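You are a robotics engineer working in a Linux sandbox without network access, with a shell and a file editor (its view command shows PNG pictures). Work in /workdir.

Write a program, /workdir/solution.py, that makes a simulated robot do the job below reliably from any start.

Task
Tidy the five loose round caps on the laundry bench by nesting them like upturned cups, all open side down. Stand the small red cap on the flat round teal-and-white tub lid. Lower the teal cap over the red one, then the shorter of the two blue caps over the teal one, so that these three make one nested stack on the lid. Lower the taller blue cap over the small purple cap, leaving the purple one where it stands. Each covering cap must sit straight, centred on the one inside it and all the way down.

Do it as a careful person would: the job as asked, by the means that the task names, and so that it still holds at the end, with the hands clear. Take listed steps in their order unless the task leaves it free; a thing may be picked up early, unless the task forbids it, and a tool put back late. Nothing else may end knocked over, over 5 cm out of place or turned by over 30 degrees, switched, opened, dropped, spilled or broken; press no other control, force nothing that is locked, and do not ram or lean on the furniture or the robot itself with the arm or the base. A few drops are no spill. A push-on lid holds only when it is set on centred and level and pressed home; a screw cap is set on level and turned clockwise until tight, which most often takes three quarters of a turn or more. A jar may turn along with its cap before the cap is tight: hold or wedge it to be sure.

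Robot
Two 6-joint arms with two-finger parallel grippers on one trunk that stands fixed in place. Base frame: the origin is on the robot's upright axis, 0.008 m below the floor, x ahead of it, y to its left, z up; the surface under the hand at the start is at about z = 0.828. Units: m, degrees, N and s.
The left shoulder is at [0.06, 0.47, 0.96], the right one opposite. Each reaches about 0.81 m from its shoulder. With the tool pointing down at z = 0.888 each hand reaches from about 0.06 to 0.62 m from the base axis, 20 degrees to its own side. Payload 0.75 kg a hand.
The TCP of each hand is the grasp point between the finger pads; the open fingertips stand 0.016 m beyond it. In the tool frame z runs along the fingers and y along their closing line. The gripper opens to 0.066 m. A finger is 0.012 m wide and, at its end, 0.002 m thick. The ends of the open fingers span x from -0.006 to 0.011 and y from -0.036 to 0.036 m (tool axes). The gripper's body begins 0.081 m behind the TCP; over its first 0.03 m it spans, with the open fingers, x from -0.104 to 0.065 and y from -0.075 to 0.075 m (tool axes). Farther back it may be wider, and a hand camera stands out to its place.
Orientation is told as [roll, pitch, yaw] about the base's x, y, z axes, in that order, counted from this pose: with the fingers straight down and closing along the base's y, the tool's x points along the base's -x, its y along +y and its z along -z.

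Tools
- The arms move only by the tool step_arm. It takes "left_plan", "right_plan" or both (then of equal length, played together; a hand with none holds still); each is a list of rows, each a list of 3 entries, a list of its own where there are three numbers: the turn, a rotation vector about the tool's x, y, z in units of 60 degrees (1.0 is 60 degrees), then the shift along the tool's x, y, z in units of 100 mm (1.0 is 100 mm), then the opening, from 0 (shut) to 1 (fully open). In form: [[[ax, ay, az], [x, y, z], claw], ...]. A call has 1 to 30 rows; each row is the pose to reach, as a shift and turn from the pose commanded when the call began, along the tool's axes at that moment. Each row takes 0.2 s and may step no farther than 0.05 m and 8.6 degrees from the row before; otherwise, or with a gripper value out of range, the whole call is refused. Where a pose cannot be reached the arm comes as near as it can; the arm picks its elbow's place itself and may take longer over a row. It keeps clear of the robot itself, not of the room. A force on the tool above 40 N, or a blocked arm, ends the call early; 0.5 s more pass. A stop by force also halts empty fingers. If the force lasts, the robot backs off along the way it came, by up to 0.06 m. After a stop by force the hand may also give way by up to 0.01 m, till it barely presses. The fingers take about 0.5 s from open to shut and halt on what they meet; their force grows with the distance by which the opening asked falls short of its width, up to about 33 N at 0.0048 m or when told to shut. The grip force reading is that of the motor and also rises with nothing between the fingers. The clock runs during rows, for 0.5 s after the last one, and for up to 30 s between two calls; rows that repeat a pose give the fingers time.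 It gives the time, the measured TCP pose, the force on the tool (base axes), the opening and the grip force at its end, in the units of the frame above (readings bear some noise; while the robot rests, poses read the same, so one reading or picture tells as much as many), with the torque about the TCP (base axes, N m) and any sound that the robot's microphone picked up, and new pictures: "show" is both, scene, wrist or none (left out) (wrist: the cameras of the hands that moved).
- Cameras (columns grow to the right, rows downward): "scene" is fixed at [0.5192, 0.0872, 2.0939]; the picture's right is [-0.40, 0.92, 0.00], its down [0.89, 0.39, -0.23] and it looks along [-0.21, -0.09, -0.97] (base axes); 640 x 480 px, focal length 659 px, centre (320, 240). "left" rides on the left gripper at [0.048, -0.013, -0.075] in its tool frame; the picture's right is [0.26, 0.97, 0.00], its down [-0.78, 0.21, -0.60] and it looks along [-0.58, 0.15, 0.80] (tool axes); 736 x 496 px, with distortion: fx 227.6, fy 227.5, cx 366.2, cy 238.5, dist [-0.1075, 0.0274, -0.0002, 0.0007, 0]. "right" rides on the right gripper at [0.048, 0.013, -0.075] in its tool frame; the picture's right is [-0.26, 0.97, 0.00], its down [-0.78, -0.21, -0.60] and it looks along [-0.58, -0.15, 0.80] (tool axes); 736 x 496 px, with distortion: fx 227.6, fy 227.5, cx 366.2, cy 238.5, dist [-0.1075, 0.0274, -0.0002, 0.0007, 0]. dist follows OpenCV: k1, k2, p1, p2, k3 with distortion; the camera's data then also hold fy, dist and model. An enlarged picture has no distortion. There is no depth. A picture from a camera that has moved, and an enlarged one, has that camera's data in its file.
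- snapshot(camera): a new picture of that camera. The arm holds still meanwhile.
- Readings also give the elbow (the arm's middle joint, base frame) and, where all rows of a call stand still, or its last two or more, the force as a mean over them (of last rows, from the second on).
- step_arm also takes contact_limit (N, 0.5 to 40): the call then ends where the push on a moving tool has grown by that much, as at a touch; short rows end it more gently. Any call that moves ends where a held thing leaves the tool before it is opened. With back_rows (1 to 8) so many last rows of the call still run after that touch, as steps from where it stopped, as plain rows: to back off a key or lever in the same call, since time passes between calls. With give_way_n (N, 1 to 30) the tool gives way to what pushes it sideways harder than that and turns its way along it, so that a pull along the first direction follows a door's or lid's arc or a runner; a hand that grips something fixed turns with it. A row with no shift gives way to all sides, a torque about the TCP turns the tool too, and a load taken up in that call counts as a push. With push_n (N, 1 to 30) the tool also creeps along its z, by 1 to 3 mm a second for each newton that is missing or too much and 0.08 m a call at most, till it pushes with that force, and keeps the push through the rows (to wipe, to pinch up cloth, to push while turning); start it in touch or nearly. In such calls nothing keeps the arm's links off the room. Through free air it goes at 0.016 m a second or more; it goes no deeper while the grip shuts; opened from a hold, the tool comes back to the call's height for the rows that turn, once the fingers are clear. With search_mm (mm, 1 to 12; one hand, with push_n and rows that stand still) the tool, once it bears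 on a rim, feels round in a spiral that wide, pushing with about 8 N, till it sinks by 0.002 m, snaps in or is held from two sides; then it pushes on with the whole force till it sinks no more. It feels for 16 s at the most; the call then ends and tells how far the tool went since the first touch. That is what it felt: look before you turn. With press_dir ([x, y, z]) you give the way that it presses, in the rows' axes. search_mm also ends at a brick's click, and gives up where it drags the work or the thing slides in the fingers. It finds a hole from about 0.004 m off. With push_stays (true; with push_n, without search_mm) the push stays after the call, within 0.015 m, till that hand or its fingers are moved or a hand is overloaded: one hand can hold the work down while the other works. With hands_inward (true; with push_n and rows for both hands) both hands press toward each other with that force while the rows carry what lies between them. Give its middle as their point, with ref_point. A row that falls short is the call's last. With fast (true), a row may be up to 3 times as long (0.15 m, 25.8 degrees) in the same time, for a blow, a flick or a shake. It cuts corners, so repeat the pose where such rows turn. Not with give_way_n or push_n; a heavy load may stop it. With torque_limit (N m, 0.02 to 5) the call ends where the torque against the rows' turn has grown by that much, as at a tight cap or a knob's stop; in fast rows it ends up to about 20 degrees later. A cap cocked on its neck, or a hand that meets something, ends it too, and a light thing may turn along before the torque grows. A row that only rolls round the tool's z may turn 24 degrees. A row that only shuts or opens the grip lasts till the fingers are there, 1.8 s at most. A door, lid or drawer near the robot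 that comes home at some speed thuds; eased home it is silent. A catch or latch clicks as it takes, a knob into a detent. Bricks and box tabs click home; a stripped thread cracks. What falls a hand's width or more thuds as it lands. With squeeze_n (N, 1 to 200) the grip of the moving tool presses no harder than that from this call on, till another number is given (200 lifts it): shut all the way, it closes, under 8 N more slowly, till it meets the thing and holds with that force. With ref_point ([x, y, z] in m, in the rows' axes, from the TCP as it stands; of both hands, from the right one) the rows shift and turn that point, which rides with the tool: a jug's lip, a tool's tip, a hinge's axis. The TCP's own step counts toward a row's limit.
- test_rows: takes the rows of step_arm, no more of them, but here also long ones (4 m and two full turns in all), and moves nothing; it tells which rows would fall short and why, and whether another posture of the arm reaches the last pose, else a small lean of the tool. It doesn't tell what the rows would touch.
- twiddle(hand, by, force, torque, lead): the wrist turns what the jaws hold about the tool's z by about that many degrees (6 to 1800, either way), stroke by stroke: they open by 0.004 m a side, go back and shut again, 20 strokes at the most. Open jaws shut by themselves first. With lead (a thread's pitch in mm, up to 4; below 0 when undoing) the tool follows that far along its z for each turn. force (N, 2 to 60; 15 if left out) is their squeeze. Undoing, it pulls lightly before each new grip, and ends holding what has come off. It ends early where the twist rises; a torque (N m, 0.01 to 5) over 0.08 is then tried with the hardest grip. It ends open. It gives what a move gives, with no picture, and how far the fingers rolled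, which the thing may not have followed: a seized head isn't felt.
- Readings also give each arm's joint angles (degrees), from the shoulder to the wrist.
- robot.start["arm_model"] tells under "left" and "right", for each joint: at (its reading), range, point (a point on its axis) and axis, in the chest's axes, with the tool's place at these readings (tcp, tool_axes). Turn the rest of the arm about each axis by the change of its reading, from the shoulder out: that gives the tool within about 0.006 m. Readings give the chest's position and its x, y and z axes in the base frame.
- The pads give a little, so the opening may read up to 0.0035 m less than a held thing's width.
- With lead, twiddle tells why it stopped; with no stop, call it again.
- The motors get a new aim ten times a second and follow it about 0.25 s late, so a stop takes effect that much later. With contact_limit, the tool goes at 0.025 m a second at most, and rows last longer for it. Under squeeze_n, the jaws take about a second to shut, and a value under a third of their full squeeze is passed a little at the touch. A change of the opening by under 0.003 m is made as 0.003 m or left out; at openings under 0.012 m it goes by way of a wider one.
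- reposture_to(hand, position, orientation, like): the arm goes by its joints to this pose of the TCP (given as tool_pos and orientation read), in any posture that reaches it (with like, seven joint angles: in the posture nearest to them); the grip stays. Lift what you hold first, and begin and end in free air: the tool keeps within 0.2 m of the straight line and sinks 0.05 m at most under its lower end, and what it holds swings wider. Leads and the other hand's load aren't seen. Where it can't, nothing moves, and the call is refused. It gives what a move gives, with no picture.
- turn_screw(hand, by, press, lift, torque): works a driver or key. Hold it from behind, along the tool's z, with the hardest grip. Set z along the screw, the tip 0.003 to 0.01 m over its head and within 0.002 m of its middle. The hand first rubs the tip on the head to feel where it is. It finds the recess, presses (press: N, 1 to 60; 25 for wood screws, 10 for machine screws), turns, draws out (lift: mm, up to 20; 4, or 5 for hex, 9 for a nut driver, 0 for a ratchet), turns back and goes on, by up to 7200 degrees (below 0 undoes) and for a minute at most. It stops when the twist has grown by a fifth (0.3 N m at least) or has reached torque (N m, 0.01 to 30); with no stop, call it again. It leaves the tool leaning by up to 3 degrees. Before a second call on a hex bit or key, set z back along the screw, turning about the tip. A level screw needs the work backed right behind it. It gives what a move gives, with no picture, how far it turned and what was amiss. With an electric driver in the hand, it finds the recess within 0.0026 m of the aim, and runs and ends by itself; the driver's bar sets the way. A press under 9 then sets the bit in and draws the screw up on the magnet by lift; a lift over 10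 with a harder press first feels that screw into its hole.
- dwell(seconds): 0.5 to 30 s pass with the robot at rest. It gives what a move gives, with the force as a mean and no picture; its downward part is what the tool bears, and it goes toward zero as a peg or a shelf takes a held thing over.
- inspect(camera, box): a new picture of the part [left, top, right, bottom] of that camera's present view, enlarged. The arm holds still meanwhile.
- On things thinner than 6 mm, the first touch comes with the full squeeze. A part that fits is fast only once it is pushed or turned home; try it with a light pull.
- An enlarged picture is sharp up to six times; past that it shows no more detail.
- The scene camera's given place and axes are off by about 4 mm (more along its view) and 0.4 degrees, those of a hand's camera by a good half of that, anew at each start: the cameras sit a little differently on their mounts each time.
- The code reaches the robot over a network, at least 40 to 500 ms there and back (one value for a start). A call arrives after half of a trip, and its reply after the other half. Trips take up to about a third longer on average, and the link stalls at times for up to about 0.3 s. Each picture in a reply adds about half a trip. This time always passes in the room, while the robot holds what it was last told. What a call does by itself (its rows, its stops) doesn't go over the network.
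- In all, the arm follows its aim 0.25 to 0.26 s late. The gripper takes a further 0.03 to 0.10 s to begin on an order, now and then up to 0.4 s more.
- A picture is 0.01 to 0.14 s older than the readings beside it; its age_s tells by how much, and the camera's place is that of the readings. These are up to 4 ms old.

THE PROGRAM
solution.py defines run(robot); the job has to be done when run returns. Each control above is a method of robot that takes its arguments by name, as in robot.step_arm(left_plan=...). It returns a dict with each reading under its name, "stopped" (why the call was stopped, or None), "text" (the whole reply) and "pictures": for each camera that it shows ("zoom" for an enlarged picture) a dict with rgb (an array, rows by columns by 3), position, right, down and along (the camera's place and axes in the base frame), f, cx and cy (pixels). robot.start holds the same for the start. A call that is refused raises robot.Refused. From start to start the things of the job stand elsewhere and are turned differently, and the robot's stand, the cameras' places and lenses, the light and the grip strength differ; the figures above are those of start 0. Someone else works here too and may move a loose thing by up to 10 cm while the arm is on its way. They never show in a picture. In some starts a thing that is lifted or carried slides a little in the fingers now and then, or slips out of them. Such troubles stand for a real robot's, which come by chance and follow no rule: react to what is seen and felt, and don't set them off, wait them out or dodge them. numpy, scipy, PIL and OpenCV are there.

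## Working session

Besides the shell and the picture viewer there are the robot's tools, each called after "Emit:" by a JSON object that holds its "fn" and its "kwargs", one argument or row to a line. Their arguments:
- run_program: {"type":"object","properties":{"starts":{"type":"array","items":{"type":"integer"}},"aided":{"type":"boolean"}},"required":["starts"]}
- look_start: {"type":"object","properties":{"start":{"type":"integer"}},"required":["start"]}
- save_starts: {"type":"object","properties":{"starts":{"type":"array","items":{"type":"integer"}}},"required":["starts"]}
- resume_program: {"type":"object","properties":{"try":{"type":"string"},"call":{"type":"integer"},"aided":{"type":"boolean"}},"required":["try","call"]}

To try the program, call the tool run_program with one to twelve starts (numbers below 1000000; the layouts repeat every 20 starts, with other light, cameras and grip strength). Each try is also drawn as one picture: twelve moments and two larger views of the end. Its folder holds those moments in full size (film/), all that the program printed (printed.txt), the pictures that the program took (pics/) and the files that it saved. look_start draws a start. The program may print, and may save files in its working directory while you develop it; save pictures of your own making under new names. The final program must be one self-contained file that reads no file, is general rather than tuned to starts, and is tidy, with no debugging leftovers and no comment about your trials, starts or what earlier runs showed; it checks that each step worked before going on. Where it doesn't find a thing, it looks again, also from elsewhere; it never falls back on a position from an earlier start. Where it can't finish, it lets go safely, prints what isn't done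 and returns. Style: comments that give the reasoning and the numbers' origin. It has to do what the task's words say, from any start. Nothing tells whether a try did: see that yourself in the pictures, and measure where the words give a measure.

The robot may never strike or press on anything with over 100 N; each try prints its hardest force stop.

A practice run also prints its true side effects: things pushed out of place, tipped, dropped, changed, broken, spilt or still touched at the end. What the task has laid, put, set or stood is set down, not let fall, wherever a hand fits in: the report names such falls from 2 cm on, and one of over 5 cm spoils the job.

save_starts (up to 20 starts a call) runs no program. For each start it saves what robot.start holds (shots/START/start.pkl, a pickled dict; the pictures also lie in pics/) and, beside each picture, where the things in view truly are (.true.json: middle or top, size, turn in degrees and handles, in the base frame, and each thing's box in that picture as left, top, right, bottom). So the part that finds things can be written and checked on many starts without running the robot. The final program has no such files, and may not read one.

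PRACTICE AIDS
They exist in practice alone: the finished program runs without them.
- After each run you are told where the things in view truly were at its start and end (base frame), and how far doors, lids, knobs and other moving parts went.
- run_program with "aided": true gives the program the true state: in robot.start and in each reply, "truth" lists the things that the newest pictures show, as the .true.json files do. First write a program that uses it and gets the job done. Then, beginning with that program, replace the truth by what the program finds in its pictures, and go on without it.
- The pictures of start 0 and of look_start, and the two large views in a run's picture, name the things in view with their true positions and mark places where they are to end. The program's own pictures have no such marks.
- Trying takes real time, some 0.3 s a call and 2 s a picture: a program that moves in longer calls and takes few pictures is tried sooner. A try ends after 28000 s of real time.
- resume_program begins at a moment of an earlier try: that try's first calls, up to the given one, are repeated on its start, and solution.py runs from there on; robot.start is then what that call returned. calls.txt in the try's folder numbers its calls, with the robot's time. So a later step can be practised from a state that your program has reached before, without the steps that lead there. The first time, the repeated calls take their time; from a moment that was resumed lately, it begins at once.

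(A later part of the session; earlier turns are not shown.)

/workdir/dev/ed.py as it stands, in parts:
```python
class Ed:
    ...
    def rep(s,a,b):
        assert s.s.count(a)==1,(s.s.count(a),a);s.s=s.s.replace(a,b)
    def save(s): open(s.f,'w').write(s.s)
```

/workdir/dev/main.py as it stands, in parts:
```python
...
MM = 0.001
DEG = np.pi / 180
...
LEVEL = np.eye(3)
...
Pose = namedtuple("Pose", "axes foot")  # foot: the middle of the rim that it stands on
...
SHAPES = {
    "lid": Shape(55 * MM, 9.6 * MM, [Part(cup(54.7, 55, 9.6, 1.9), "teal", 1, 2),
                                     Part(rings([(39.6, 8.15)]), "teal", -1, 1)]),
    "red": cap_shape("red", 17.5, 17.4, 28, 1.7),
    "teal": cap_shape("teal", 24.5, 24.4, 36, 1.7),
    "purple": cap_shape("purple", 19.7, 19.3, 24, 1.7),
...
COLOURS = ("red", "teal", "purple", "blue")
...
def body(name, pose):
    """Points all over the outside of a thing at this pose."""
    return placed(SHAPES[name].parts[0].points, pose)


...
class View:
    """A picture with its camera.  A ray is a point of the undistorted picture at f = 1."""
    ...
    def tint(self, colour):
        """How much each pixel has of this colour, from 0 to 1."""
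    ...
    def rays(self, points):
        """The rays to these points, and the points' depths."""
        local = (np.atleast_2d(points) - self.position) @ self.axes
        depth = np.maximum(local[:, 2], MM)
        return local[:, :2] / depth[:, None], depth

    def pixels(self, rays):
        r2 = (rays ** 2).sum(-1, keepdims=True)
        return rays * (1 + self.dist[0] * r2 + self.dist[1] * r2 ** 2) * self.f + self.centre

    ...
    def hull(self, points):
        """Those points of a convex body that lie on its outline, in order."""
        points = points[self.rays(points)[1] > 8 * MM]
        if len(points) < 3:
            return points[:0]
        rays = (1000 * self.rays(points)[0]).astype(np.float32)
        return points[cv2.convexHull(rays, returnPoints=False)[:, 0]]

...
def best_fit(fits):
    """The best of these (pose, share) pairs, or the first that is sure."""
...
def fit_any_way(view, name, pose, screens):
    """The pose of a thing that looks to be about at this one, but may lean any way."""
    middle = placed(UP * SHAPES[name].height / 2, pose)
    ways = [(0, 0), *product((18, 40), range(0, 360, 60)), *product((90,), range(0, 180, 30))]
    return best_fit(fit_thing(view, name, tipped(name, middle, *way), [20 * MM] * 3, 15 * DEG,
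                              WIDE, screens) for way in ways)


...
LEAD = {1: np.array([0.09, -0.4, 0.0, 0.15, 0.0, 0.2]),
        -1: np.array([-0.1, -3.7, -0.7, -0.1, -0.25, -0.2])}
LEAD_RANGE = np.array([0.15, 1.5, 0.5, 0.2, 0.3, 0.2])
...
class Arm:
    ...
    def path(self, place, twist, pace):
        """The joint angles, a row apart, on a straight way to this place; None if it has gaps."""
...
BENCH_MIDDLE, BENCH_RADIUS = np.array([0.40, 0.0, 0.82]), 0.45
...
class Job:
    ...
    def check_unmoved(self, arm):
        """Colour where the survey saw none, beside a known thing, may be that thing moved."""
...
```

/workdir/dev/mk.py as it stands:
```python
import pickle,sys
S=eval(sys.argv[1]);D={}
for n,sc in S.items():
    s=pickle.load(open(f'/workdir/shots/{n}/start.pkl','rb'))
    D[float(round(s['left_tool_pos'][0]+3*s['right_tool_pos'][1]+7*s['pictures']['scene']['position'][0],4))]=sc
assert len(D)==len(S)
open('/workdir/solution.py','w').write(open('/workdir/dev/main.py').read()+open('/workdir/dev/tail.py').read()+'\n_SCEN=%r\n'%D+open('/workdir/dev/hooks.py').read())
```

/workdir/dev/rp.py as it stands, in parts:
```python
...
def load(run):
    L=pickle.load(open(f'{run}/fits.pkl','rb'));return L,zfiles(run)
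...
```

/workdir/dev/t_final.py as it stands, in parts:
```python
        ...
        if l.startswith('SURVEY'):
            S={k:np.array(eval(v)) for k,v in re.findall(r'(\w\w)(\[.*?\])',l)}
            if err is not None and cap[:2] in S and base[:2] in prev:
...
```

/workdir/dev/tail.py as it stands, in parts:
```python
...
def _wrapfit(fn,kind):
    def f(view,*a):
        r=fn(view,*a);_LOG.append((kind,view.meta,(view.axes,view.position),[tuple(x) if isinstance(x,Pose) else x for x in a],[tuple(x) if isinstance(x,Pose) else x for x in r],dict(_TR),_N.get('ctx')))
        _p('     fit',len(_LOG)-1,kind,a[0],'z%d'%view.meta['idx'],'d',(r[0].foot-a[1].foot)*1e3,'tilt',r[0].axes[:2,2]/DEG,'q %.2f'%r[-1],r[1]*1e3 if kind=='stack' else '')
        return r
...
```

```bash
cd /workdir && cat dev/ed.py && python - <<'E'
import sys;sys.path.insert(0,'dev')
from ed import Ed
e=Ed()
e.rep('''        shown = (self.command - self.joints) / scale
        for way, value in self.lead.items():
            turned = (ways == way) & ((self.joints - path[0]) * way > 0.15)
            likely = np.clip(shown, LEAD[way] - LEAD_RANGE, LEAD[way] + LEAD_RANGE)
            value[turned] += 0.3 * (likely - value)[turned]
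''','''        if self.calibrated:  # before the first parking, the command is not truly known
            self.refine_lead((self.command - self.joints) / scale, ways, self.joints - path[0])

    def refine_lead(self, shown, ways, turned):
        """Learn from the lead that the joints show after being sent these ways."""
        for way, value in self.lead.items():
            telling = (ways == way) & (turned * way > 0.15)
            likely = np.clip(shown, LEAD[way] - LEAD_RANGE, LEAD[way] + LEAD_RANGE)
            value[telling] += 0.3 * (likely - value)[telling]
        if ways[1] < 0:  # nothing but friction holds back a lifting shoulder, so all lag counts
            self.lead[-1][1] += 0.5 * (shown[1] - self.lead[-1][1])
''')
e.rep('''        arm.aligned_at = arm.joints
        for other''','''        if name not in self.by_hand:  # else the map has only echoed the hand's own errors
            arm.aligned_at = arm.joints
        for other''')
e.save()
E
grep -v "     fit" runs/015_start4/dbg.txt | cut -c1-210 | sed -n 1,70p | grep -nE "ASKEW|TROUBLE|PLAN|SURVEY"; grep -n -B26 "TROUBLE" runs/015_start4/dbg.txt | cut -c1-170 | head -64
```

```text
class Ed:
    def __init__(s,f='/workdir/dev/main.py'): s.f=f;s.s=open(f).read()
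    def between(s,a,b,new):
        i=s.s.index(a);j=s.s.index(b,i) if b else len(s.s);s.s=s.s[:i]+new+s.s[j:]
    def rep(s,a,b):
        assert s.s.count(a)==1,(s.s.count(a),a);s.s=s.s.replace(a,b)
    def save(s): open(s.f,'w').write(s.s)
3:SURVEY c13 li[382.9, 66.8, 802.1] pu[283.4, -44.5, 802.1] re[281.8, 176.1, 802.1] sh[414.8, -103.4, 802.1] ta[304.6, -164.7, 802.1] te[381.7, 237.0, 802.1]   off [148.9, 117.0, 341.9, 122.1]
4:PLAN red ('left', 16) [382.9  66.8 811.7] [0. 0. 1.]
11:  TROUBLE c41 in watch_held the red cap is not seen between the fingers
12:  TROUBLE c41 in watch_base the red cap is not seen between the fingers
13:  TROUBLE c41 in lower the red cap is not seen between the fingers
15:SURVEY c53 li[382.9, 66.7, 802.1] pu[283.4, -44.5, 802.1] re[301.7, 155.7, 802.1] sh[414.8, -103.3, 802.1] ta[304.6, -164.7, 802.1] te[381.6, 237.0, 802.1] {'red'}  off [120.4, 114.0, 341.9, 122.1]
16:PLAN red ('right', 48) [275.   73.7 819.6] [-0.9 -0.5  0. ]
18:  watch c61 t96 red shift [-2.4 14.5 18.4] bend [-1.1  1.7  1.2] pinch [32.3 15.9 40.6] ASKEW [-34.3 -16.9  42.7] [355. 111. 846.] 3
19:  TROUBLE c61 in pick the red cap leans out of this hand's reach
20:SURVEY c73 li[382.9, 66.7, 802.1] pu[283.4, -44.5, 802.1] re[301.7, 155.7, 802.1] sh[414.8, -103.4, 802.1] ta[304.6, -164.7, 802.1] te[381.6, 237.0, 802.1] {'red'}  off [120.4, 114.0, 341.9, 122.1]
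21:PLAN red ('right', 52) [275.   73.7 819.6] [-0.9 -0.5  0. ]
23:  watch c82 t135 red shift [-6.4 18.5 18.7] bend [-2.9  1.3  3.6] pinch [ 5.   4.4 55.8] ASKEW [-4.9 -5.8 56.8] [355. 111. 846.] 3
24:  watch c85 t140 red shift [-10.8  18.   19.6] bend [-2.9  1.3  3.6] pinch [ 6.5  2.9 46.6] ASKEW [-4.9 -5.8 56.8] [355. 111. 846.] 3
25:  TROUBLE c89 in watch_cap the red cap is not where it was
26:  TROUBLE c89 in pick the red cap is not where it was
27:SURVEY c101 li[382.9, 66.7, 802.1] pu[283.4, -44.5, 802.1] re[301.7, 155.7, 802.1] sh[414.8, -103.3, 802.1] ta[304.6, -164.7, 802.1] te[381.6, 237.0, 802.1] {'red'}  off [120.4, 114.0, 341.9, 122.1]
28:PLAN red ('right', 48) [275.   73.7 819.6] [-0.9 -0.5  0. ]
30:  watch c109 t183 red shift [-2.5 13.7 18.2] bend [-1.7  2.8  2.1] pinch [ 6.4  3.4 56.1] ASKEW [-5.  -4.7 56.9] [355. 111. 846.] 3
31:  TROUBLE c111 in watch_cap the red cap is not where it was
32:  TROUBLE c111 in pick the red cap is not where it was
33:SURVEY c123 li[382.9, 66.7, 802.1] pu[283.4, -44.5, 802.1] re[301.7, 155.7, 802.1] sh[414.8, -103.3, 802.1] ta[304.6, -164.7, 802.1] te[381.6, 237.0, 802.1] {'red'}  off [120.4, 114.0, 341.9, 122.1]
34:PLAN red ('right', 56) [275.   73.7 819.6] [-0.9 -0.5  0. ]
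42:SURVEY c176 li[382.9, 66.7, 802.1] pu[283.4, -44.5, 802.1] re[241.2, 63.7, 819.6] sh[414.8, -103.4, 802.1] ta[304.6, -164.7, 802.1] te[381.6, 237.0, 802.1]  {'red': [0.91, 0.42, 0.0]} off [141.7, 223.1, 341.9, 
43:PLAN red ('left', -38) [302.9 146.7 802.1] [0. 0. 1.]
44:  watch c181 t317 red shift [11.7  0.8  9.6] bend [-0.8  1.1 -0.2] pinch [-59.  -29.4  17.2] ASKEW [52. 24.  0.] [265.  73. 833.] 90
45:  watch c185 t322 red shift [10.3  1.   9.6] bend [-0.8  0.7 -0.3] pinch [-34.2 -17.4  20.1] ASKEW [52. 24.  0.] [265.  73. 833.] 90
46:  watch c187 t324 red shift [9.2 1.  9.2] bend [-0.8  0.7 -0.3] pinch [-26.4 -14.1  20.1] ASKEW [52. 24.  0.] [265.  73. 833.] 90
47:  watch c192 t332 red shift [7.8 0.9 9.4] bend [-0.8  0.6 -0.3] pinch [-9.5 -5.3 19.9] ASKEW [52. 24.  0.] [265.  73. 833.] 90
48:  watch c194 t334 red shift [6.7 0.2 9.6] bend [-0.8  0.6 -0.3] pinch [ 0.3  0.2 20.2] ASKEW [52. 24.  0.] [265.  73. 833.] 90
51:SURVEY c229 li[382.9, 66.7, 802.1] pu[283.4, -44.5, 802.1] re[302.1, 149.2, 802.1] sh[414.8, -103.4, 802.1] ta[304.6, -164.7, 802.1] te[381.6, 237.0, 802.1]   off [115.4, 118.5, 341.9, 122.1]
52:PLAN red ('right', 36) [382.9  66.7 811.7] [0. 0. 1.]
63:SURVEY c276 li[383.0, 66.8, 802.1] pu[283.4, -44.5, 802.1] re[383.7, 67.1, 811.7] sh[414.8, -103.4, 802.1] ta[304.6, -164.7, 802.1] te[381.6, 237.0, 802.1]   off [0.7, 169.9, 341.9, 122.1]
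39-SURVEY c13 li[382.9, 66.8, 802.1] pu[283.4, -44.5, 802.1] re[281.8, 176.1, 802.1] sh[414.8, -103.4, 802.1] ta[304.6, -164.7, 802.1] te[381.7, 237.0, 802.1]   off [148.
40-PLAN red ('left', 16) [382.9  66.8 811.7] [0. 0. 1.]
41-     fit 36 thing red z8 d [13.2 -3.3  3.4] tilt [-1.   1.6] q 0.34 
42-     fit 37 thing red z8 d [-7.5  6.5 12.4] tilt [ 0.8 -0. ] q 0.79 
43-  watch c17 t24 red shift [11.2 -1.5 12.5] bend [-0.6 -0.5  0.2] pinch [-9.8  1.1 71.5] [292. 179. 829.] 0
44-     fit 38 thing red z9 d [-0.1  0.6 -0. ] tilt [-0.1 -0.4] q 0.74 
45-  watch c20 t27 red shift [11.  -1.3 12.5] bend [-0.3 -0.7  0.1] pinch [-0.7 -0.7 58.9] [292. 179. 829.] 0
46-     fit 39 thing red z10 d [-0.7  0.2  0.2] tilt [0. 0.] q 0.79 
47-  watch c22 t29 red shift [10.3 -1.1 12.7] bend [-0.3 -0.7  0.1] pinch [ 1.2 -0.8 49.1] [292. 179. 829.] 0
48-     fit 40 thing red z11 d [-0.6  0.3  0.5] tilt [0. 0.] q 0.80 
49-  watch c24 t32 red shift [ 9.6 -0.8 13.2] bend [-0.3 -0.7  0.1] pinch [ 0.8 -0.5 30. ] [292. 179. 829.] 0
50-     fit 41 thing red z12 d [-0.7 -0.2  0.4] tilt [-0.  0.] q 0.85 
51-  watch c26 t34 red shift [ 8.9 -0.9 13.6] bend [-0.3 -0.6  0.1] pinch [ 0.8 -0.1 19.3] [292. 179. 829.] 0
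52-  GRIP c27 (0.0,) 0.0352 [ 51.7   9.9 125.3   1.   29.7  -0.9]
53-     fit 42 held red z13 d [ 0.3 -0.1  0.4] tilt [-1.2  2. ] q 0.85 
54-     fit 43 held red z14 d [-0.2  0.1  0.2] tilt [ 0.3 -0.4] q 0.87 
55-     fit 44 held red z15 d [ 5.4 -0.6 -3.3] tilt [-7.3 -2.8] q 0.02 
56-     fit 45 held red z15 d [ 4.4 -0.2 -2.7] tilt [-7.8 -3.1] q 0.02 
57-     fit 46 held red z15 d [-0.1  0.5 -0.4] tilt [-0.6 -2.4] q 0.00 
58-     fit 47 held red z15 d [-3.1  2.8  5.3] tilt [-4.2 -4.7] q 0.00 
59-     fit 48 held red z15 d [ 2.3 -4.5  8.4] tilt [  9.1 -11.3] q 0.10 
60-     fit 49 held red z15 d [-1.   0.2  3.3] tilt [ 10.2 -13.5] q 0.01 
61-     fit 50 held red z15 d [-1.8  1.5  5.2] tilt [  4.3 -15.8] q 0.00 
62-     fit 51 held red z15 d [1.3 0.3 0.1] tilt [-9.8  9.5] q 0.02 
63-     fit 52 held red z15 d [ 1.2 -0.4 -1.3] tilt [-11.2  15.6] q 0.00 
64-     fit 53 held red z15 d [-7.1  1.5  9.7] tilt [-7.3 14.8] q 0.00 
65:  TROUBLE c41 in watch_held the red cap is not seen between the fingers
66:  TROUBLE c41 in watch_base the red cap is not seen between the fingers
67:  TROUBLE c41 in lower the red cap is not seen between the fingers
--
117-PLAN red ('right', 48) [275.   73.7 819.6] [-0.9 -0.5  0. ]
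118-     fit 101 thing red z22 d [-5.  19.5 -0.5] tilt [-10.8 -11.1] q 0.44 
119-     fit 102 thing red z22 d [-3.7 -4.2  4.5] tilt [-2.4 -0. ] q 0.77 
120-  watch c58 t92 red shift [-2.4 14.5 18.4] bend [-1.1  1.7  1.2] pinch [ 11.4 -15.7  77.9] [355. 111. 846.] 3
121-     fit 103 thing red z23 d [-0.6  1.   0. ] tilt [-1.4  0.9] q 0.51 
122-     fit 104 thing red z23 d [1.  0.8 0. ] tilt [-1.4  0.9] q 0.51 
123-     fit 105 thing red z23 d [ 0.8 -0.  -1.2] tilt [-0.3  3.4] q 0.60 
124-     fit 106 thing red z23 d [ 5.1 -0.  -1.9] tilt [-0.2  3.6] q 0.61 
125-     fit 107 thing red z23 d [ 3.   3.7 -1.9] tilt [-0.2  3.5] q 0.60 
126-     fit 108 thing red z23 d [-1.4  3.7 -1.9] tilt [-0.3  3.4] q 0.59 
127-     fit 109 thing red z23 d [-3.5 -0.  -2. ] tilt [-0.4  3.5] q 0.59 
128-     fit 110 thing red z23 d [-1.3 -3.8 -1.9] tilt [-0.4  3.3] q 0.60 
129-     fit 111 thing red z23 d [ 3.  -3.8 -1.9] tilt [-0.3  3.4] q 0.60 
130-     fit 112 thing red z23 d [ -9.2 -13.4   6.4] tilt [37.2 28.8] q 0.38 
131-     fit 113 thing red z23 d [-5.1  0.6  1.5] tilt [31.9 26.4] q 0.36 
132-     fit 114 thing red z23 d [-0.8  9.2 -3.5] tilt [-14.3  -7.8] q 0.54 
133-     fit 115 thing red z23 d [-7.8 -0.1  2.4] tilt [-33.9 -16.8] q 0.58 
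134-     fit 116 thing red z23 d [-3.2 -7.8  2.4] tilt [-34.3 -16.9] q 0.62 
135-     fit 117 thing red z23 d [ 8.6 -6.1 -3.9] tilt [-15.4  -8.8] q 0.54 
136-     fit 118 thing red z23 d [ 1.4 -9.9 10. ] tilt [44.7  5.7] q 0.34 
137-     fit 119 thing red z23 d [1.9 1.4 0.7] tilt [50.5 24.4] q 0.55 
138-     fit 120 thing red z23 d [-0.7  2.7  0.4] tilt [35.9 43.7] q 0.49 
139-     fit 121 thing red z23 d [1.2 1.  1.7] tilt [-6.2 56.1] q 0.37 
140-     fit 122 thing red z23 d [-0.4  2.1  1.2] tilt [-42.1  38.6] q 0.36 
141-     fit 123 thing red z23 d [-0.2  1.9 -1.6] tilt [-48.4  30.7] q 0.39 
142-  watch c61 t96 red shift [-2.4 14.5 18.4] bend [-1.1  1.7  1.2] pinch [32.3 15.9 40.6] ASKEW [-34.3 -16.9  42.7] [355. 111. 846.] 3
143:  TROUBLE c61 in pick the red cap leans out of this hand's reach
--
216-  watch c78 t129 red shift [-6.4 18.5 18.7] bend [-2.9  1.3  3.6] pinch [ 4.1 -3.4 82.6] [355. 111. 846.] 3
217-     fit 194 thing red z31 d [-0.6 -0.9 -0.3] tilt [1.1 1.4] q 0.52 
218-     fit 195 thing red z31 d [ 0.5  0.9 -0.3] tilt [1.2 1.4] q 0.52 
219-     fit 196 thing red z31 d [ 0.4  0.4 -0.8] tilt [1.2 1.1] q 0.67 
220-     fit 197 thing red z31 d [ 4.7  0.5 -1.6] tilt [1.1 1.1] q 0.66 
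221-     fit 198 thing red z31 d [ 2.5  4.2 -1.5] tilt [1.3 1.2] q 0.68 
```

```bash
cd /workdir && python - <<'E'
import pickle,glob,numpy as np,sys
sys.path.insert(0,'dev')
from main import *
from itertools import groupby
for f in sorted(glob.glob('runs/01[2-6]_*/fits.pkl')):
    L=pickle.load(open(f,'rb'))
    for k,g in groupby([l for l in L if l[6]=='watch_cap'],key=lambda l:l[1]['idx']):
        g=list(g);a=[l for l in g if l[3][3]<10*DEG];b=[l for l in g if l[3][3]>=10*DEG]
        if b and a:
            A=max(a,key=lambda l:l[4][1]);B=max(b,key=lambda l:l[4][1]);n=A[3][0]
            print(f.split('/')[1],k,n,'stand %.2f (tilt %.0f) any %.2f tilt %.0f'%(A[4][1],np.arccos(A[4][0][0][2,2])/DEG,B[4][1],np.arccos(B[4][0][0][2,2])/DEG),'true',A[5].get(n,{}).get('tilt'))
E
```

```text
012_start23 27 teal stand 0.70 (tilt 0) any 0.70 tilt 0 true None
012_start27 27 teal stand 0.70 (tilt 1) any 0.71 tilt 2 true None
012_start27 28 teal stand 0.71 (tilt 0) any 0.72 tilt 1 true None
012_start27 45 short blue stand 0.68 (tilt 3) any 0.69 tilt 3 true None
012_start31 9 red stand 0.72 (tilt 0) any 0.71 tilt 2 true None
013_start0 63 short blue stand 0.43 (tilt 2) any 0.78 tilt 3 true 0
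013_start1 66 tall blue stand 0.69 (tilt 2) any 0.80 tilt 0 true 0
013_start3 11 red stand 0.71 (tilt 0) any 0.72 tilt 1 true 0
013_start3 35 teal stand 0.60 (tilt 1) any 0.66 tilt 1 true 0
013_start3 58 short blue stand 0.67 (tilt 2) any 0.68 tilt 2 true 0
013_start3 59 short blue stand 0.65 (tilt 0) any 0.68 tilt 1 true 0
013_start4 24 red stand 0.26 (tilt 30) any 0.79 tilt 84 true 90
013_start4 33 red stand 0.29 (tilt 31) any 0.60 tilt 80 true 90
013_start4 42 red stand 0.29 (tilt 31) any 0.86 tilt 85 true 90
013_start4 51 red stand 0.19 (tilt 30) any 0.77 tilt 84 true 90
013_start4 60 red stand 0.19 (tilt 30) any 0.81 tilt 87 true 90
013_start4 69 red stand 0.28 (tilt 30) any 0.87 tilt 81 true 90
013_start4 78 red stand 0.30 (tilt 30) any 0.89 tilt 85 true 90
013_start4 87 red stand 0.31 (tilt 30) any 0.85 tilt 91 true 90
013_start4 96 red stand 0.25 (tilt 31) any 0.75 tilt 83 true 90
013_start4 105 red stand 0.20 (tilt 30) any 0.79 tilt 91 true 90
013_start4 114 red stand 0.22 (tilt 30) any 0.78 tilt 92 true 90
013_start4 123 red stand 0.26 (tilt 30) any 0.62 tilt 81 true 90
013_start4 132 red stand 0.24 (tilt 31) any 0.73 tilt 92 true 90
013_start4 141 red stand 0.31 (tilt 29) any 0.86 tilt 83 true 90
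013_start4 150 red stand 0.26 (tilt 30) any 0.52 tilt 20 true 90
013_start4 159 red stand 0.30 (tilt 30) any 0.83 tilt 91 true 90
013_start4 168 red stand 0.28 (tilt 31) any 0.58 tilt 95 true 90
013_start4 177 red stand 0.23 (tilt 28) any 0.80 tilt 86 true 90
013_start5 9 red stand 0.69 (tilt 0) any 0.73 tilt 2 true 0
013_start5 24 teal stand 0.67 (tilt 1) any 0.71 tilt 1 true 0
013_start5 25 teal stand 0.67 (tilt 1) any 0.67 tilt 1 true 0
013_start6 61 short blue stand 0.72 (tilt 0) any 0.72 tilt 0 true 0
013_start6 72 teal stand 0.35 (tilt 1) any 0.60 tilt 11 true 0
013_start6 73 teal stand 0.23 (tilt 10) any 0.49 tilt 51 true 0
013_start6 83 teal stand 0.48 (tilt 2) any 0.61 tilt 14 true 0
013_start6 84 teal stand 0.28 (tilt 12) any 0.88 tilt 1 true 0
013_start6 96 red stand 0.71 (tilt 0) any 0.75 tilt 4 true 0
013_start6 112 teal stand 0.44 (tilt 3) any 0.63 tilt 6 true 0
013_start6 113 teal stand 0.67 (tilt 4) any 0.68 tilt 3 true 0
013_start6 137 short blue stand 0.68 (tilt 1) any 0.60 tilt 1 true 0
013_start6 138 short blue stand 0.63 (tilt 0) any 0.63 tilt 0 true 0
013_start7 39 teal stand 0.66 (tilt 1) any 0.76 tilt 4 true 2
013_start7 40 teal stand 0.55 (tilt 1) any 0.68 tilt 5 true 2
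013_start7 73 teal stand 0.71 (tilt 2) any 0.83 tilt 3 true 180
013_start7 74 teal stand 0.60 (tilt 1) any 0.76 tilt 5 true 180
013_start7 103 teal stand 0.71 (tilt 1) any 0.84 tilt 2 true 180
013_start7 137 teal stand 0.57 (tilt 1) any 0.75 tilt 4 true 180
013_start7 138 teal stand 0.64 (tilt 1) any 0.74 tilt 5 true 180
013_start7 171 teal stand 0.68 (tilt 1) any 0.79 tilt 3 true 180
013_start7 172 teal stand 0.54 (tilt 1) any 0.68 tilt 3 true 180
013_start7 205 teal stand 0.61 (tilt 0) any 0.78 tilt 3 true 180
013_start7 206 teal stand 0.57 (tilt 1) any 0.59 tilt 3 true 180
013_start7 239 teal stand 0.60 (tilt 3) any 0.89 tilt 3 true 180
013_start7 240 teal stand 0.54 (tilt 1) any 0.69 tilt 1 true 180
013_start7 274 teal stand 0.68 (tilt 0) any 0.73 tilt 3 true 180
013_start7 275 teal stand 0.48 (tilt 1) any 0.71 tilt 5 true 180
013_start7 308 teal stand 0.67 (tilt 0) any 0.69 tilt 5 true 180
013_start7 309 teal stand 0.56 (tilt 1) any 0.65 tilt 0 true 180
013_start7 338 teal stand 0.56 (tilt 1) any 0.57 tilt 3 true 178
013_start7 339 teal stand 0.71 (tilt 0) any 0.73 tilt 4 true 178
013_start7 372 teal stand 0.62 (tilt 1) any 0.71 tilt 6 true 180
013_start7 373 teal stand 0.52 (tilt 0) any 0.62 tilt 1 true 180
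013_start7 406 teal stand 0.70 (tilt 1) any 0.71 tilt 3 true 179
013_start7 407 teal stand 0.62 (tilt 3) any 0.68 tilt 5 true 179
013_start7 421 teal stand 0.51 (tilt 0) any 0.71 tilt 4 true 180
013_start7 422 teal stand 0.67 (tilt 0) any 0.70 tilt 0 true 180
013_start7 436 teal stand 0.43 (tilt 2) any 0.54 tilt 27 true 180
013_start7 437 teal stand 0.44 (tilt 27) any 0.70 tilt 37 true 180
013_start7 444 teal stand 0.49 (tilt 1) any 0.59 tilt 5 true 180
013_start7 445 teal stand 0.47 (tilt 2) any 0.65 tilt 2 true 180
013_start7 479 teal stand 0.62 (tilt 3) any 0.71 tilt 4 true 179
013_start7 480 teal stand 0.64 (tilt 4) any 0.69 tilt 3 true 179
013_start7 512 teal stand 0.61 (tilt 0) any 0.69 tilt 2 true 178
013_start7 513 teal stand 0.66 (tilt 2) any 0.65 tilt 1 true 178
014_start11 25 teal stand 0.72 (tilt 0) any 0.72 tilt 1 true 0
014_start11 26 teal stand 0.71 (tilt 0) any 0.72 tilt 1 true 0
014_start11 39 teal stand 0.45 (tilt 6) any 0.74 tilt 14 true 13
014_start11 40 teal stand 0.43 (tilt 13) any 0.78 tilt 13 true 13
014_start7 8 red stand 0.71 (tilt 5) any 0.75 tilt 5 true 0
014_start7 45 teal stand 0.39 (tilt 22) any 0.78 tilt 23 true 24
014_start8 9 red stand 0.56 (tilt 1) any 0.75 tilt 0 true 0
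015_start12 36 red stand 0.62 (tilt 1) any 0.71 tilt 7 true 180
015_start12 37 red stand 0.68 (tilt 7) any 0.65 tilt 1 true 180
015_start12 63 red stand 0.66 (tilt 0) any 0.89 tilt 2 true 0
015_start13 34 teal stand 0.67 (tilt 4) any 0.67 tilt 4 true 177
015_start13 35 teal stand 0.63 (tilt 3) any 0.71 tilt 5 true 177
015_start13 62 teal stand 0.68 (tilt 0) any 0.69 tilt 1 true 0
015_start14 34 short blue stand 0.56 (tilt 8) any 0.67 tilt 1 true 180
015_start15 46 tall blue stand 0.57 (tilt 4) any 0.59 tilt 5 true 180
015_start4 23 red stand 0.51 (tilt 2) any 0.62 tilt 42 true 3
015_start4 30 red stand 0.67 (tilt 1) any 0.67 tilt 3 true 3
015_start4 31 red stand 0.52 (tilt 2) any 0.69 tilt 8 true 3
015_start4 41 red stand 0.65 (tilt 0) any 0.75 tilt 7 true 3
015_start4 50 red stand 0.54 (tilt 2) any 0.65 tilt 2 true 3
015_start7 8 red stand 0.72 (tilt 5) any 0.77 tilt 5 true 0
015_start7 26 red stand 0.66 (tilt 2) any 0.78 tilt 2 true 0
015_start7 27 red stand 0.65 (tilt 1) any 0.74 tilt 1 true 0
015_start7 57 teal stand 0.52 (tilt 2) any 0.54 tilt 2 true 180
015_start7 58 teal stand 0.67 (tilt 2) any 0.73 tilt 1 true 180
016_start25 9 red stand 0.62 (tilt 0) any 0.66 tilt 3 true 0
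016_start25 24 teal stand 0.67 (tilt 1) any 0.67 tilt 1 true 0
016_start25 25 teal stand 0.69 (tilt 0) any 0.69 tilt 1 true 0
016_start25 64 tall blue stand 0.63 (tilt 2) any 0.78 tilt 0 true 0
016_start7 26 red stand 0.58 (tilt 2) any 0.80 tilt 4 true 0
016_start7 27 red stand 0.68 (tilt 1) any 0.72 tilt 3 true 0
```

```bash
cd /workdir && python - <<'E'
import sys;sys.path.insert(0,'dev')
from ed import Ed
e=Ed()
e.rep('''            pose, share = best_fit([(pose, share), fit_any_way(view, cap, pose, screens)])
''','''            leaning, more = fit_any_way(view, cap, pose, screens)
            if more > share + 0.2:  # being free to turn gains up to 0.17 by chance
                pose, share = leaning, more
''')
e.save()
E
cat dev/t_unm.py; ls runs/015_start4/pics | head -40; grep -v "     fit" runs/016_start25/dbg.txt | grep "mv" | cut -c1-70 | sed -n 1,200p | awk '{print}' | python -c "
import sys,re,numpy as np
W=[];E=[]
for l in sys.stdin:
    m=re.findall(r'\[(.*?)\]',l)
    if len(m)>1: W.append(np.array(m[0].split(),float));E.append(np.array(m[1].split(),float))
W=np.array(W);E=np.array(E);print(len(E),E.mean(0),E.std(0),np.abs(E).max(0))"
```

```text
import sys,json,glob
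sys.path.insert(0,'dev')
from rp import *
def sv(f):
    p=json.load(open(f.replace('.png','.json')));p['rgb']=cv2.imread(f)[:,:,::-1].copy();return p
run=sys.argv[1]
F=sorted(glob.glob(run+'/pics/*_scene.png'),key=lambda f:int(os.path.basename(f).split('_')[0]))
print(F[:4]); print(open(F[0].replace('.png','.json')).read()[:600])
a,b=[sv(F[int(i)]) for i in sys.argv[2:4]]
A,B=View(a),View(b)
ims=[a['rgb'][:,:,::-1],b['rgb'][:,:,::-1]]
m=np.zeros_like(ims[0])
for c,col in zip(COLOURS,[(0,0,255),(160,160,0),(255,0,200),(255,80,0)]):
    m[B.tint(c)-A.tint(c)>0.5]=col
cv2.imwrite('pics/a.png',np.hstack(ims+[m]))
000_left.json
000_left.png
000_right.json
000_right.png
000_scene.json
000_scene.png
004_zoom.json
004_zoom.png
008_zoom.json
008_zoom.png
009_scene.json
009_scene.png
010_zoom.json
010_zoom.png
011_zoom.json
011_zoom.png
012_zoom.json
012_zoom.png
013_zoom.json
013_zoom.png
014_zoom.json
014_zoom.png
015_zoom.json
015_zoom.png
019_scene.json
019_scene.png
020_zoom.json
020_zoom.png
022_scene.json
022_scene.png
023_zoom.json
023_zoom.png
025_zoom.json
025_zoom.png
028_zoom.json
028_zoom.png
030_zoom.json
030_zoom.png
037_zoom.json
037_zoom.png
130 [-0.17153846 -0.05923077 -0.80384615] [0.83207198 0.63424045 1.75470374] [2.4 2.3 7.2]
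```

```bash
cd /workdir && cat > dev/t_moved.py <<'E'
import sys,json,glob,re
sys.path.insert(0,'dev')
from rp import *
def sv(f):
    p=json.load(open(f.replace('.png','.json')));p['rgb']=cv2.imread(f)[:,:,::-1].copy();return p
rng=np.random.default_rng(0)
for run in sorted(glob.glob('runs/012_*'))[:8]:
    F=sorted(glob.glob(run+'/pics/*_scene.png'),key=lambda f:int(os.path.basename(f).split('_')[0]))
    line=[l for l in open(run+'/dbg.txt') if l.startswith('SURVEY')][0]
    at={[n for n in SHAPES if n[:2]==k][0]:np.array(eval(v))*MM for k,v in re.findall(r' (\w\w)(\[.*?\])',line)}
    A=sv(F[1]);res={}
    if 'position' not in A: print(A.keys())
    for name in at:
        out=''
        for d in (0,10,15,20,30,50,70,100):
            a=rng.uniform(0,6.28);B=sv(F[1]);v=View(A)
            m=np.zeros(A['rgb'].shape[:2],np.uint8)
            cv2.fillPoly(m,[np.int32(v.pixels(v.rays(v.hull(body(name,Pose(LEVEL,at[name]))))[0]))],1);m=cv2.dilate(m,np.ones((3,3)))
            s=np.int32(np.round(v.pixels(v.rays(at[name]+d*MM*np.array([np.cos(a),np.sin(a),0]))[0])-v.pixels(v.rays(at[name])[0])))[0]
            im=cv2.inpaint(B['rgb'],m,3,cv2.INPAINT_TELEA);y,x=np.nonzero(m);im[y+s[1],x+s[0]]=A['rgb'][y,x];B['rgb']=im
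            j=Job.__new__(Job);j.at=at;j.askew={};j.held=None;j.heeded=0;j.scene=v;j.overview=lambda:View(B)
            try:j.check_unmoved(None);out+='.'
            except Trouble:out+='X'
        res[name[:2]]=out
    print(run,res)
E
python dev/t_moved.py
```

```text
runs/012_start20 {'li': '..XXXXXX', 'pu': '........', 're': '..XXXXXX', 'sh': '...XXXXX', 'ta': '....XXXX', 'te': '...XXXXX'}
runs/012_start21 {'li': '...XXXXX', 'pu': '........', 're': '..XXXXXX', 'sh': '...XXXXX', 'ta': '...XXXXX', 'te': '...XXXXX'}Traceback (most recent call last):
  File "/workdir/dev/t_moved.py", line 20, in <module>
    im=cv2.inpaint(B['rgb'],m,3,cv2.INPAINT_TELEA);y,x=np.nonzero(m);im[y+s[1],x+s[0]]=A['rgb'][y,x];B['rgb']=im
                                                                     ~~^^^^^^^^^^^^^^^
IndexError: index 480 is out of bounds for axis 0 with size 480
```

```bash
cd /workdir && sed -i 's/im\[y+s\[1\],x+s\[0\]\]/im[np.clip(y+s[1],0,479),np.clip(x+s[0],0,639)]/' dev/t_moved.py && sed -i 's/        res\[name\[:2\]\]=out/        res[name[:2]]=out+" %.2f"%np.median(v.tint(SHAPES[name].parts[0].colour)[cv2.erode(m,np.ones((5,5)))>0])/' dev/t_moved.py && sed -i 's/\[:8\]:/[:12]:/' dev/t_moved.py && python dev/t_moved.py; ls runs/012_start22/pics/*scene.png | head -3
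```

```text
runs/012_start20 {'li': '..XXXXXX 0.00', 'pu': '........ 0.31', 're': '..XXXXXX 1.00', 'sh': '...XXXXX 1.00', 'ta': '....XXXX 1.00', 'te': '...XXXXX 1.00'}
runs/012_start21 {'li': '...XXXXX 0.12', 'pu': '........ 0.46', 're': '..XXXXXX 1.00', 'sh': '...XXXXX 1.00', 'ta': '...XXXXX 1.00', 'te': '...XXXXX 1.00'}
runs/012_start22 {'li': '..XXXXXX 0.25', 'pu': '...XXXXX 0.87', 're': '...XXXX. 1.00', 'sh': '...XXXXX 1.00', 'ta': '...XXXXX 1.00', 'te': '..XXXXX. 1.00'}
runs/012_start23 {'li': '..XXXXXX 0.04', 'pu': '....XXXX 0.53', 're': '...XXXX. 1.00', 'sh': '...XXXXX 1.00', 'ta': '...XXXXX 1.00', 'te': '...XXXXX 1.00'}
runs/012_start24 {'li': '..XXXXXX 0.09', 'pu': '........ 0.36', 're': '..XXXXXX 1.00', 'sh': '..XXXXXX 1.00', 'ta': '..X.XXXX 1.00', 'te': '..XXXXXX 1.00'}
runs/012_start25 {'li': '...XXXXX 0.01', 'pu': '...XXXXX 0.62', 're': '....XXXX 1.00', 'sh': '...XXXXX 1.00', 'ta': '..XXXXXX 1.00', 'te': '...XXXXX 1.00'}
runs/012_start26 {'li': '..XXXXXX 0.00', 'pu': '...XXXXX 0.74', 're': '..XXXXXX 1.00', 'sh': '..XXXXXX 1.00', 'ta': '...XXXXX 1.00', 'te': '..XXXXXX 1.00'}
runs/012_start27 {'li': '...XXXXX 0.00', 'pu': '...XXXX. 0.70', 're': '..XXXXXX 1.00', 'sh': '...XXXXX 1.00', 'ta': '....XXXX 1.00', 'te': '...XXXXX 0.95'}
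runs/012_start28 {'li': '...XXXXX 0.00', 'pu': '....XXXX 0.66', 're': '...XXXXX 1.00', 'sh': '...XXXXX 1.00', 'ta': '...XXXXX 1.00', 'te': '...XXXXX 1.00'}
runs/012_start29 {'li': '...XXXXX 0.06', 'pu': '...XXXXX 0.61', 're': '...XXXXX 1.00', 'sh': '...XXXXX 1.00', 'ta': '....XXXX 1.00', 'te': '....XXXX 1.00'}
runs/012_start30 {'li': '...XXXXX 0.00', 'pu': '........ 0.44', 're': '...XXXXX 1.00', 'sh': '...XXXXX 0.95', 'ta': '....XXXX 0.63', 'te': '...XXXXX 0.99'}
runs/012_start31 {'li': '..XXXXXX 0.00', 'pu': '...XXXXX 0.57', 're': '...XXXXX 1.00', 'sh': '...XXXXX 1.00', 'ta': '....XXXX 1.00', 'te': '...XXXXX 1.00'}
runs/012_start22/pics/000_scene.png
runs/012_start22/pics/008_scene.png
runs/012_start22/pics/018_scene.png
```

View /workdir/runs/012_start22/pics/019_scene.png

```text
The path /workdir/runs/012_start22/pics/019_scene.png does not exist. Please provide a valid path.
```

```bash
cd /workdir && cat > dev/t_fp.py <<'E'
import sys,json,glob,re
sys.path.insert(0,'dev')
from rp import *
def sv(f):
    p=json.load(open(f.replace('.png','.json')));p['rgb']=cv2.imread(f)[:,:,::-1].copy();return p
for run in sorted(glob.glob('runs/012_*')+glob.glob('runs/01[3-5]_*')):
    F=sorted(glob.glob(run+'/pics/*_scene.png'),key=lambda f:int(os.path.basename(f).split('_')[0]))
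    line=[l for l in open(run+'/dbg.txt') if l.startswith('SURVEY')][0]
    at={[n for n in SHAPES if n[:2]==k][0]:np.array(eval(v))*MM for k,v in re.findall(r' (\w\w)(\[.*?\])',line)}
    A=View(sv(F[1]));bare=np.ones(A.hue.shape,np.uint8)
    for n in at: cv2.fillPoly(bare,[np.int32(A.pixels(A.rays(A.hull(body(n,Pose(LEVEL,at[n]))))[0]))],0)
    aside=cv2.distanceTransform(bare,cv2.DIST_L2,3)*A.rays(BENCH_MIDDLE)[1]/A.f
    c=np.zeros(4,int)
    for f in F[2:18]:
        B=View(sv(f))
        for i,t in enumerate((0.1,0.15,0.2,0.25)):
            new=(B.tint('purple')-A.tint('purple')>t)&(aside>5*MM)&(aside<.1)
            c[i]+=cv2.erode(np.uint8(new),np.ones((5,5))).any()
    print(run[5:],c,end=' | ')
E
python dev/t_fp.py
```

```text
012_start20 [0 0 0 0] | 012_start21 [0 0 0 0] | 012_start22 [0 0 0 0] | 012_start23 [0 0 0 0] | 012_start24 [0 0 0 0] | 012_start25 [0 0 0 0] | 012_start26 [0 0 0 0] | 012_start27 [0 0 0 0] | 012_start28 [0 0 0 0] | 012_start29 [0 0 0 0] | 012_start30 [0 0 0 0] | 012_start31 [0 0 0 0] | 013_start0 [0 0 0 0] | 013_start1 [0 0 0 0] | 013_start2 [0 0 0 0] | 013_start3 [0 0 0 0] | 013_start4 [0 0 0 0] | 013_start5 [0 0 0 0] | 013_start6 [0 0 0 0] | 013_start7 [0 0 0 0] | 014_start10 [0 0 0 0] | 014_start11 [0 0 0 0] | 014_start4 [0 0 0 0] | 014_start7 [0 0 0 0] | 014_start8 [0 0 0 0] | 014_start9 [0 0 0 0] | 015_start12 [0 0 0 0] | 015_start13 [0 0 0 0] | 015_start14 [0 0 0 0] | 015_start15 [0 0 0 0] | 015_start4 [0 0 0 0] | 015_start7 [0 0 0 0] | 
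```

```bash
cd /workdir && python - <<'E'
import sys;sys.path.insert(0,'dev')
from ed import Ed
e=Ed()
e.rep('''COLOURS = ("red", "teal", "purple", "blue")
''','''COLOURS = {"red": 0.5, "teal": 0.5, "purple": 0.2, "blue": 0.5}  # the least tint from above
''')
e.rep('''        new = np.any([now.tint(c) - self.scene.tint(c) > 0.5 for c in COLOURS], axis=0)
''','''        new = np.any([now.tint(colour) - self.scene.tint(colour) > least
                      for colour, least in COLOURS.items()], axis=0)
''')
e.save()
E
python dev/t_moved.py | cut -c1-70; python dev/mk.py "{0:('stale','red','red',[15,10,0]),1:('stale','red','lid',[-12,14,0]),2:('stale','teal','lid',[15,-10,0]),3:('stale','tall blue','purple',[14,14,0]),5:('stale','tall blue','tall blue',[-20,15,0]),6:('stale','tall blue','purple',[-30,50,0]),7:('stale','teal','red',[0,9,0])}"
```

```text
runs/012_start20 {'li': '..XXXXXX 0.00', 'pu': '...XXXXX 0.31', 're': 
runs/012_start21 {'li': '...XXXXX 0.12', 'pu': '..XXXXXX 0.46', 're': 
runs/012_start22 {'li': '..XXXXXX 0.25', 'pu': '...XXXXX 0.87', 're': 
runs/012_start23 {'li': '..XXXXXX 0.04', 'pu': '..XXXXXX 0.53', 're': 
runs/012_start24 {'li': '..XXXXXX 0.09', 'pu': '...XXXXX 0.36', 're': 
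runs/012_start25 {'li': '...XXXXX 0.01', 'pu': '...XXXXX 0.62', 're': 
runs/012_start26 {'li': '..XXXXXX 0.00', 'pu': '...XXXXX 0.74', 're': 
runs/012_start27 {'li': '...XXXXX 0.00', 'pu': '..XXXXX. 0.70', 're': 
runs/012_start28 {'li': '...XXXXX 0.00', 'pu': '....XXXX 0.66', 're': 
runs/012_start29 {'li': '...XXXXX 0.06', 'pu': '...XXXXX 0.61', 're': 
runs/012_start30 {'li': '...XXXXX 0.00', 'pu': '...XXXXX 0.44', 're': 
runs/012_start31 {'li': '..XXXXXX 0.00', 'pu': '..XXXXXX 0.57', 're': 
```

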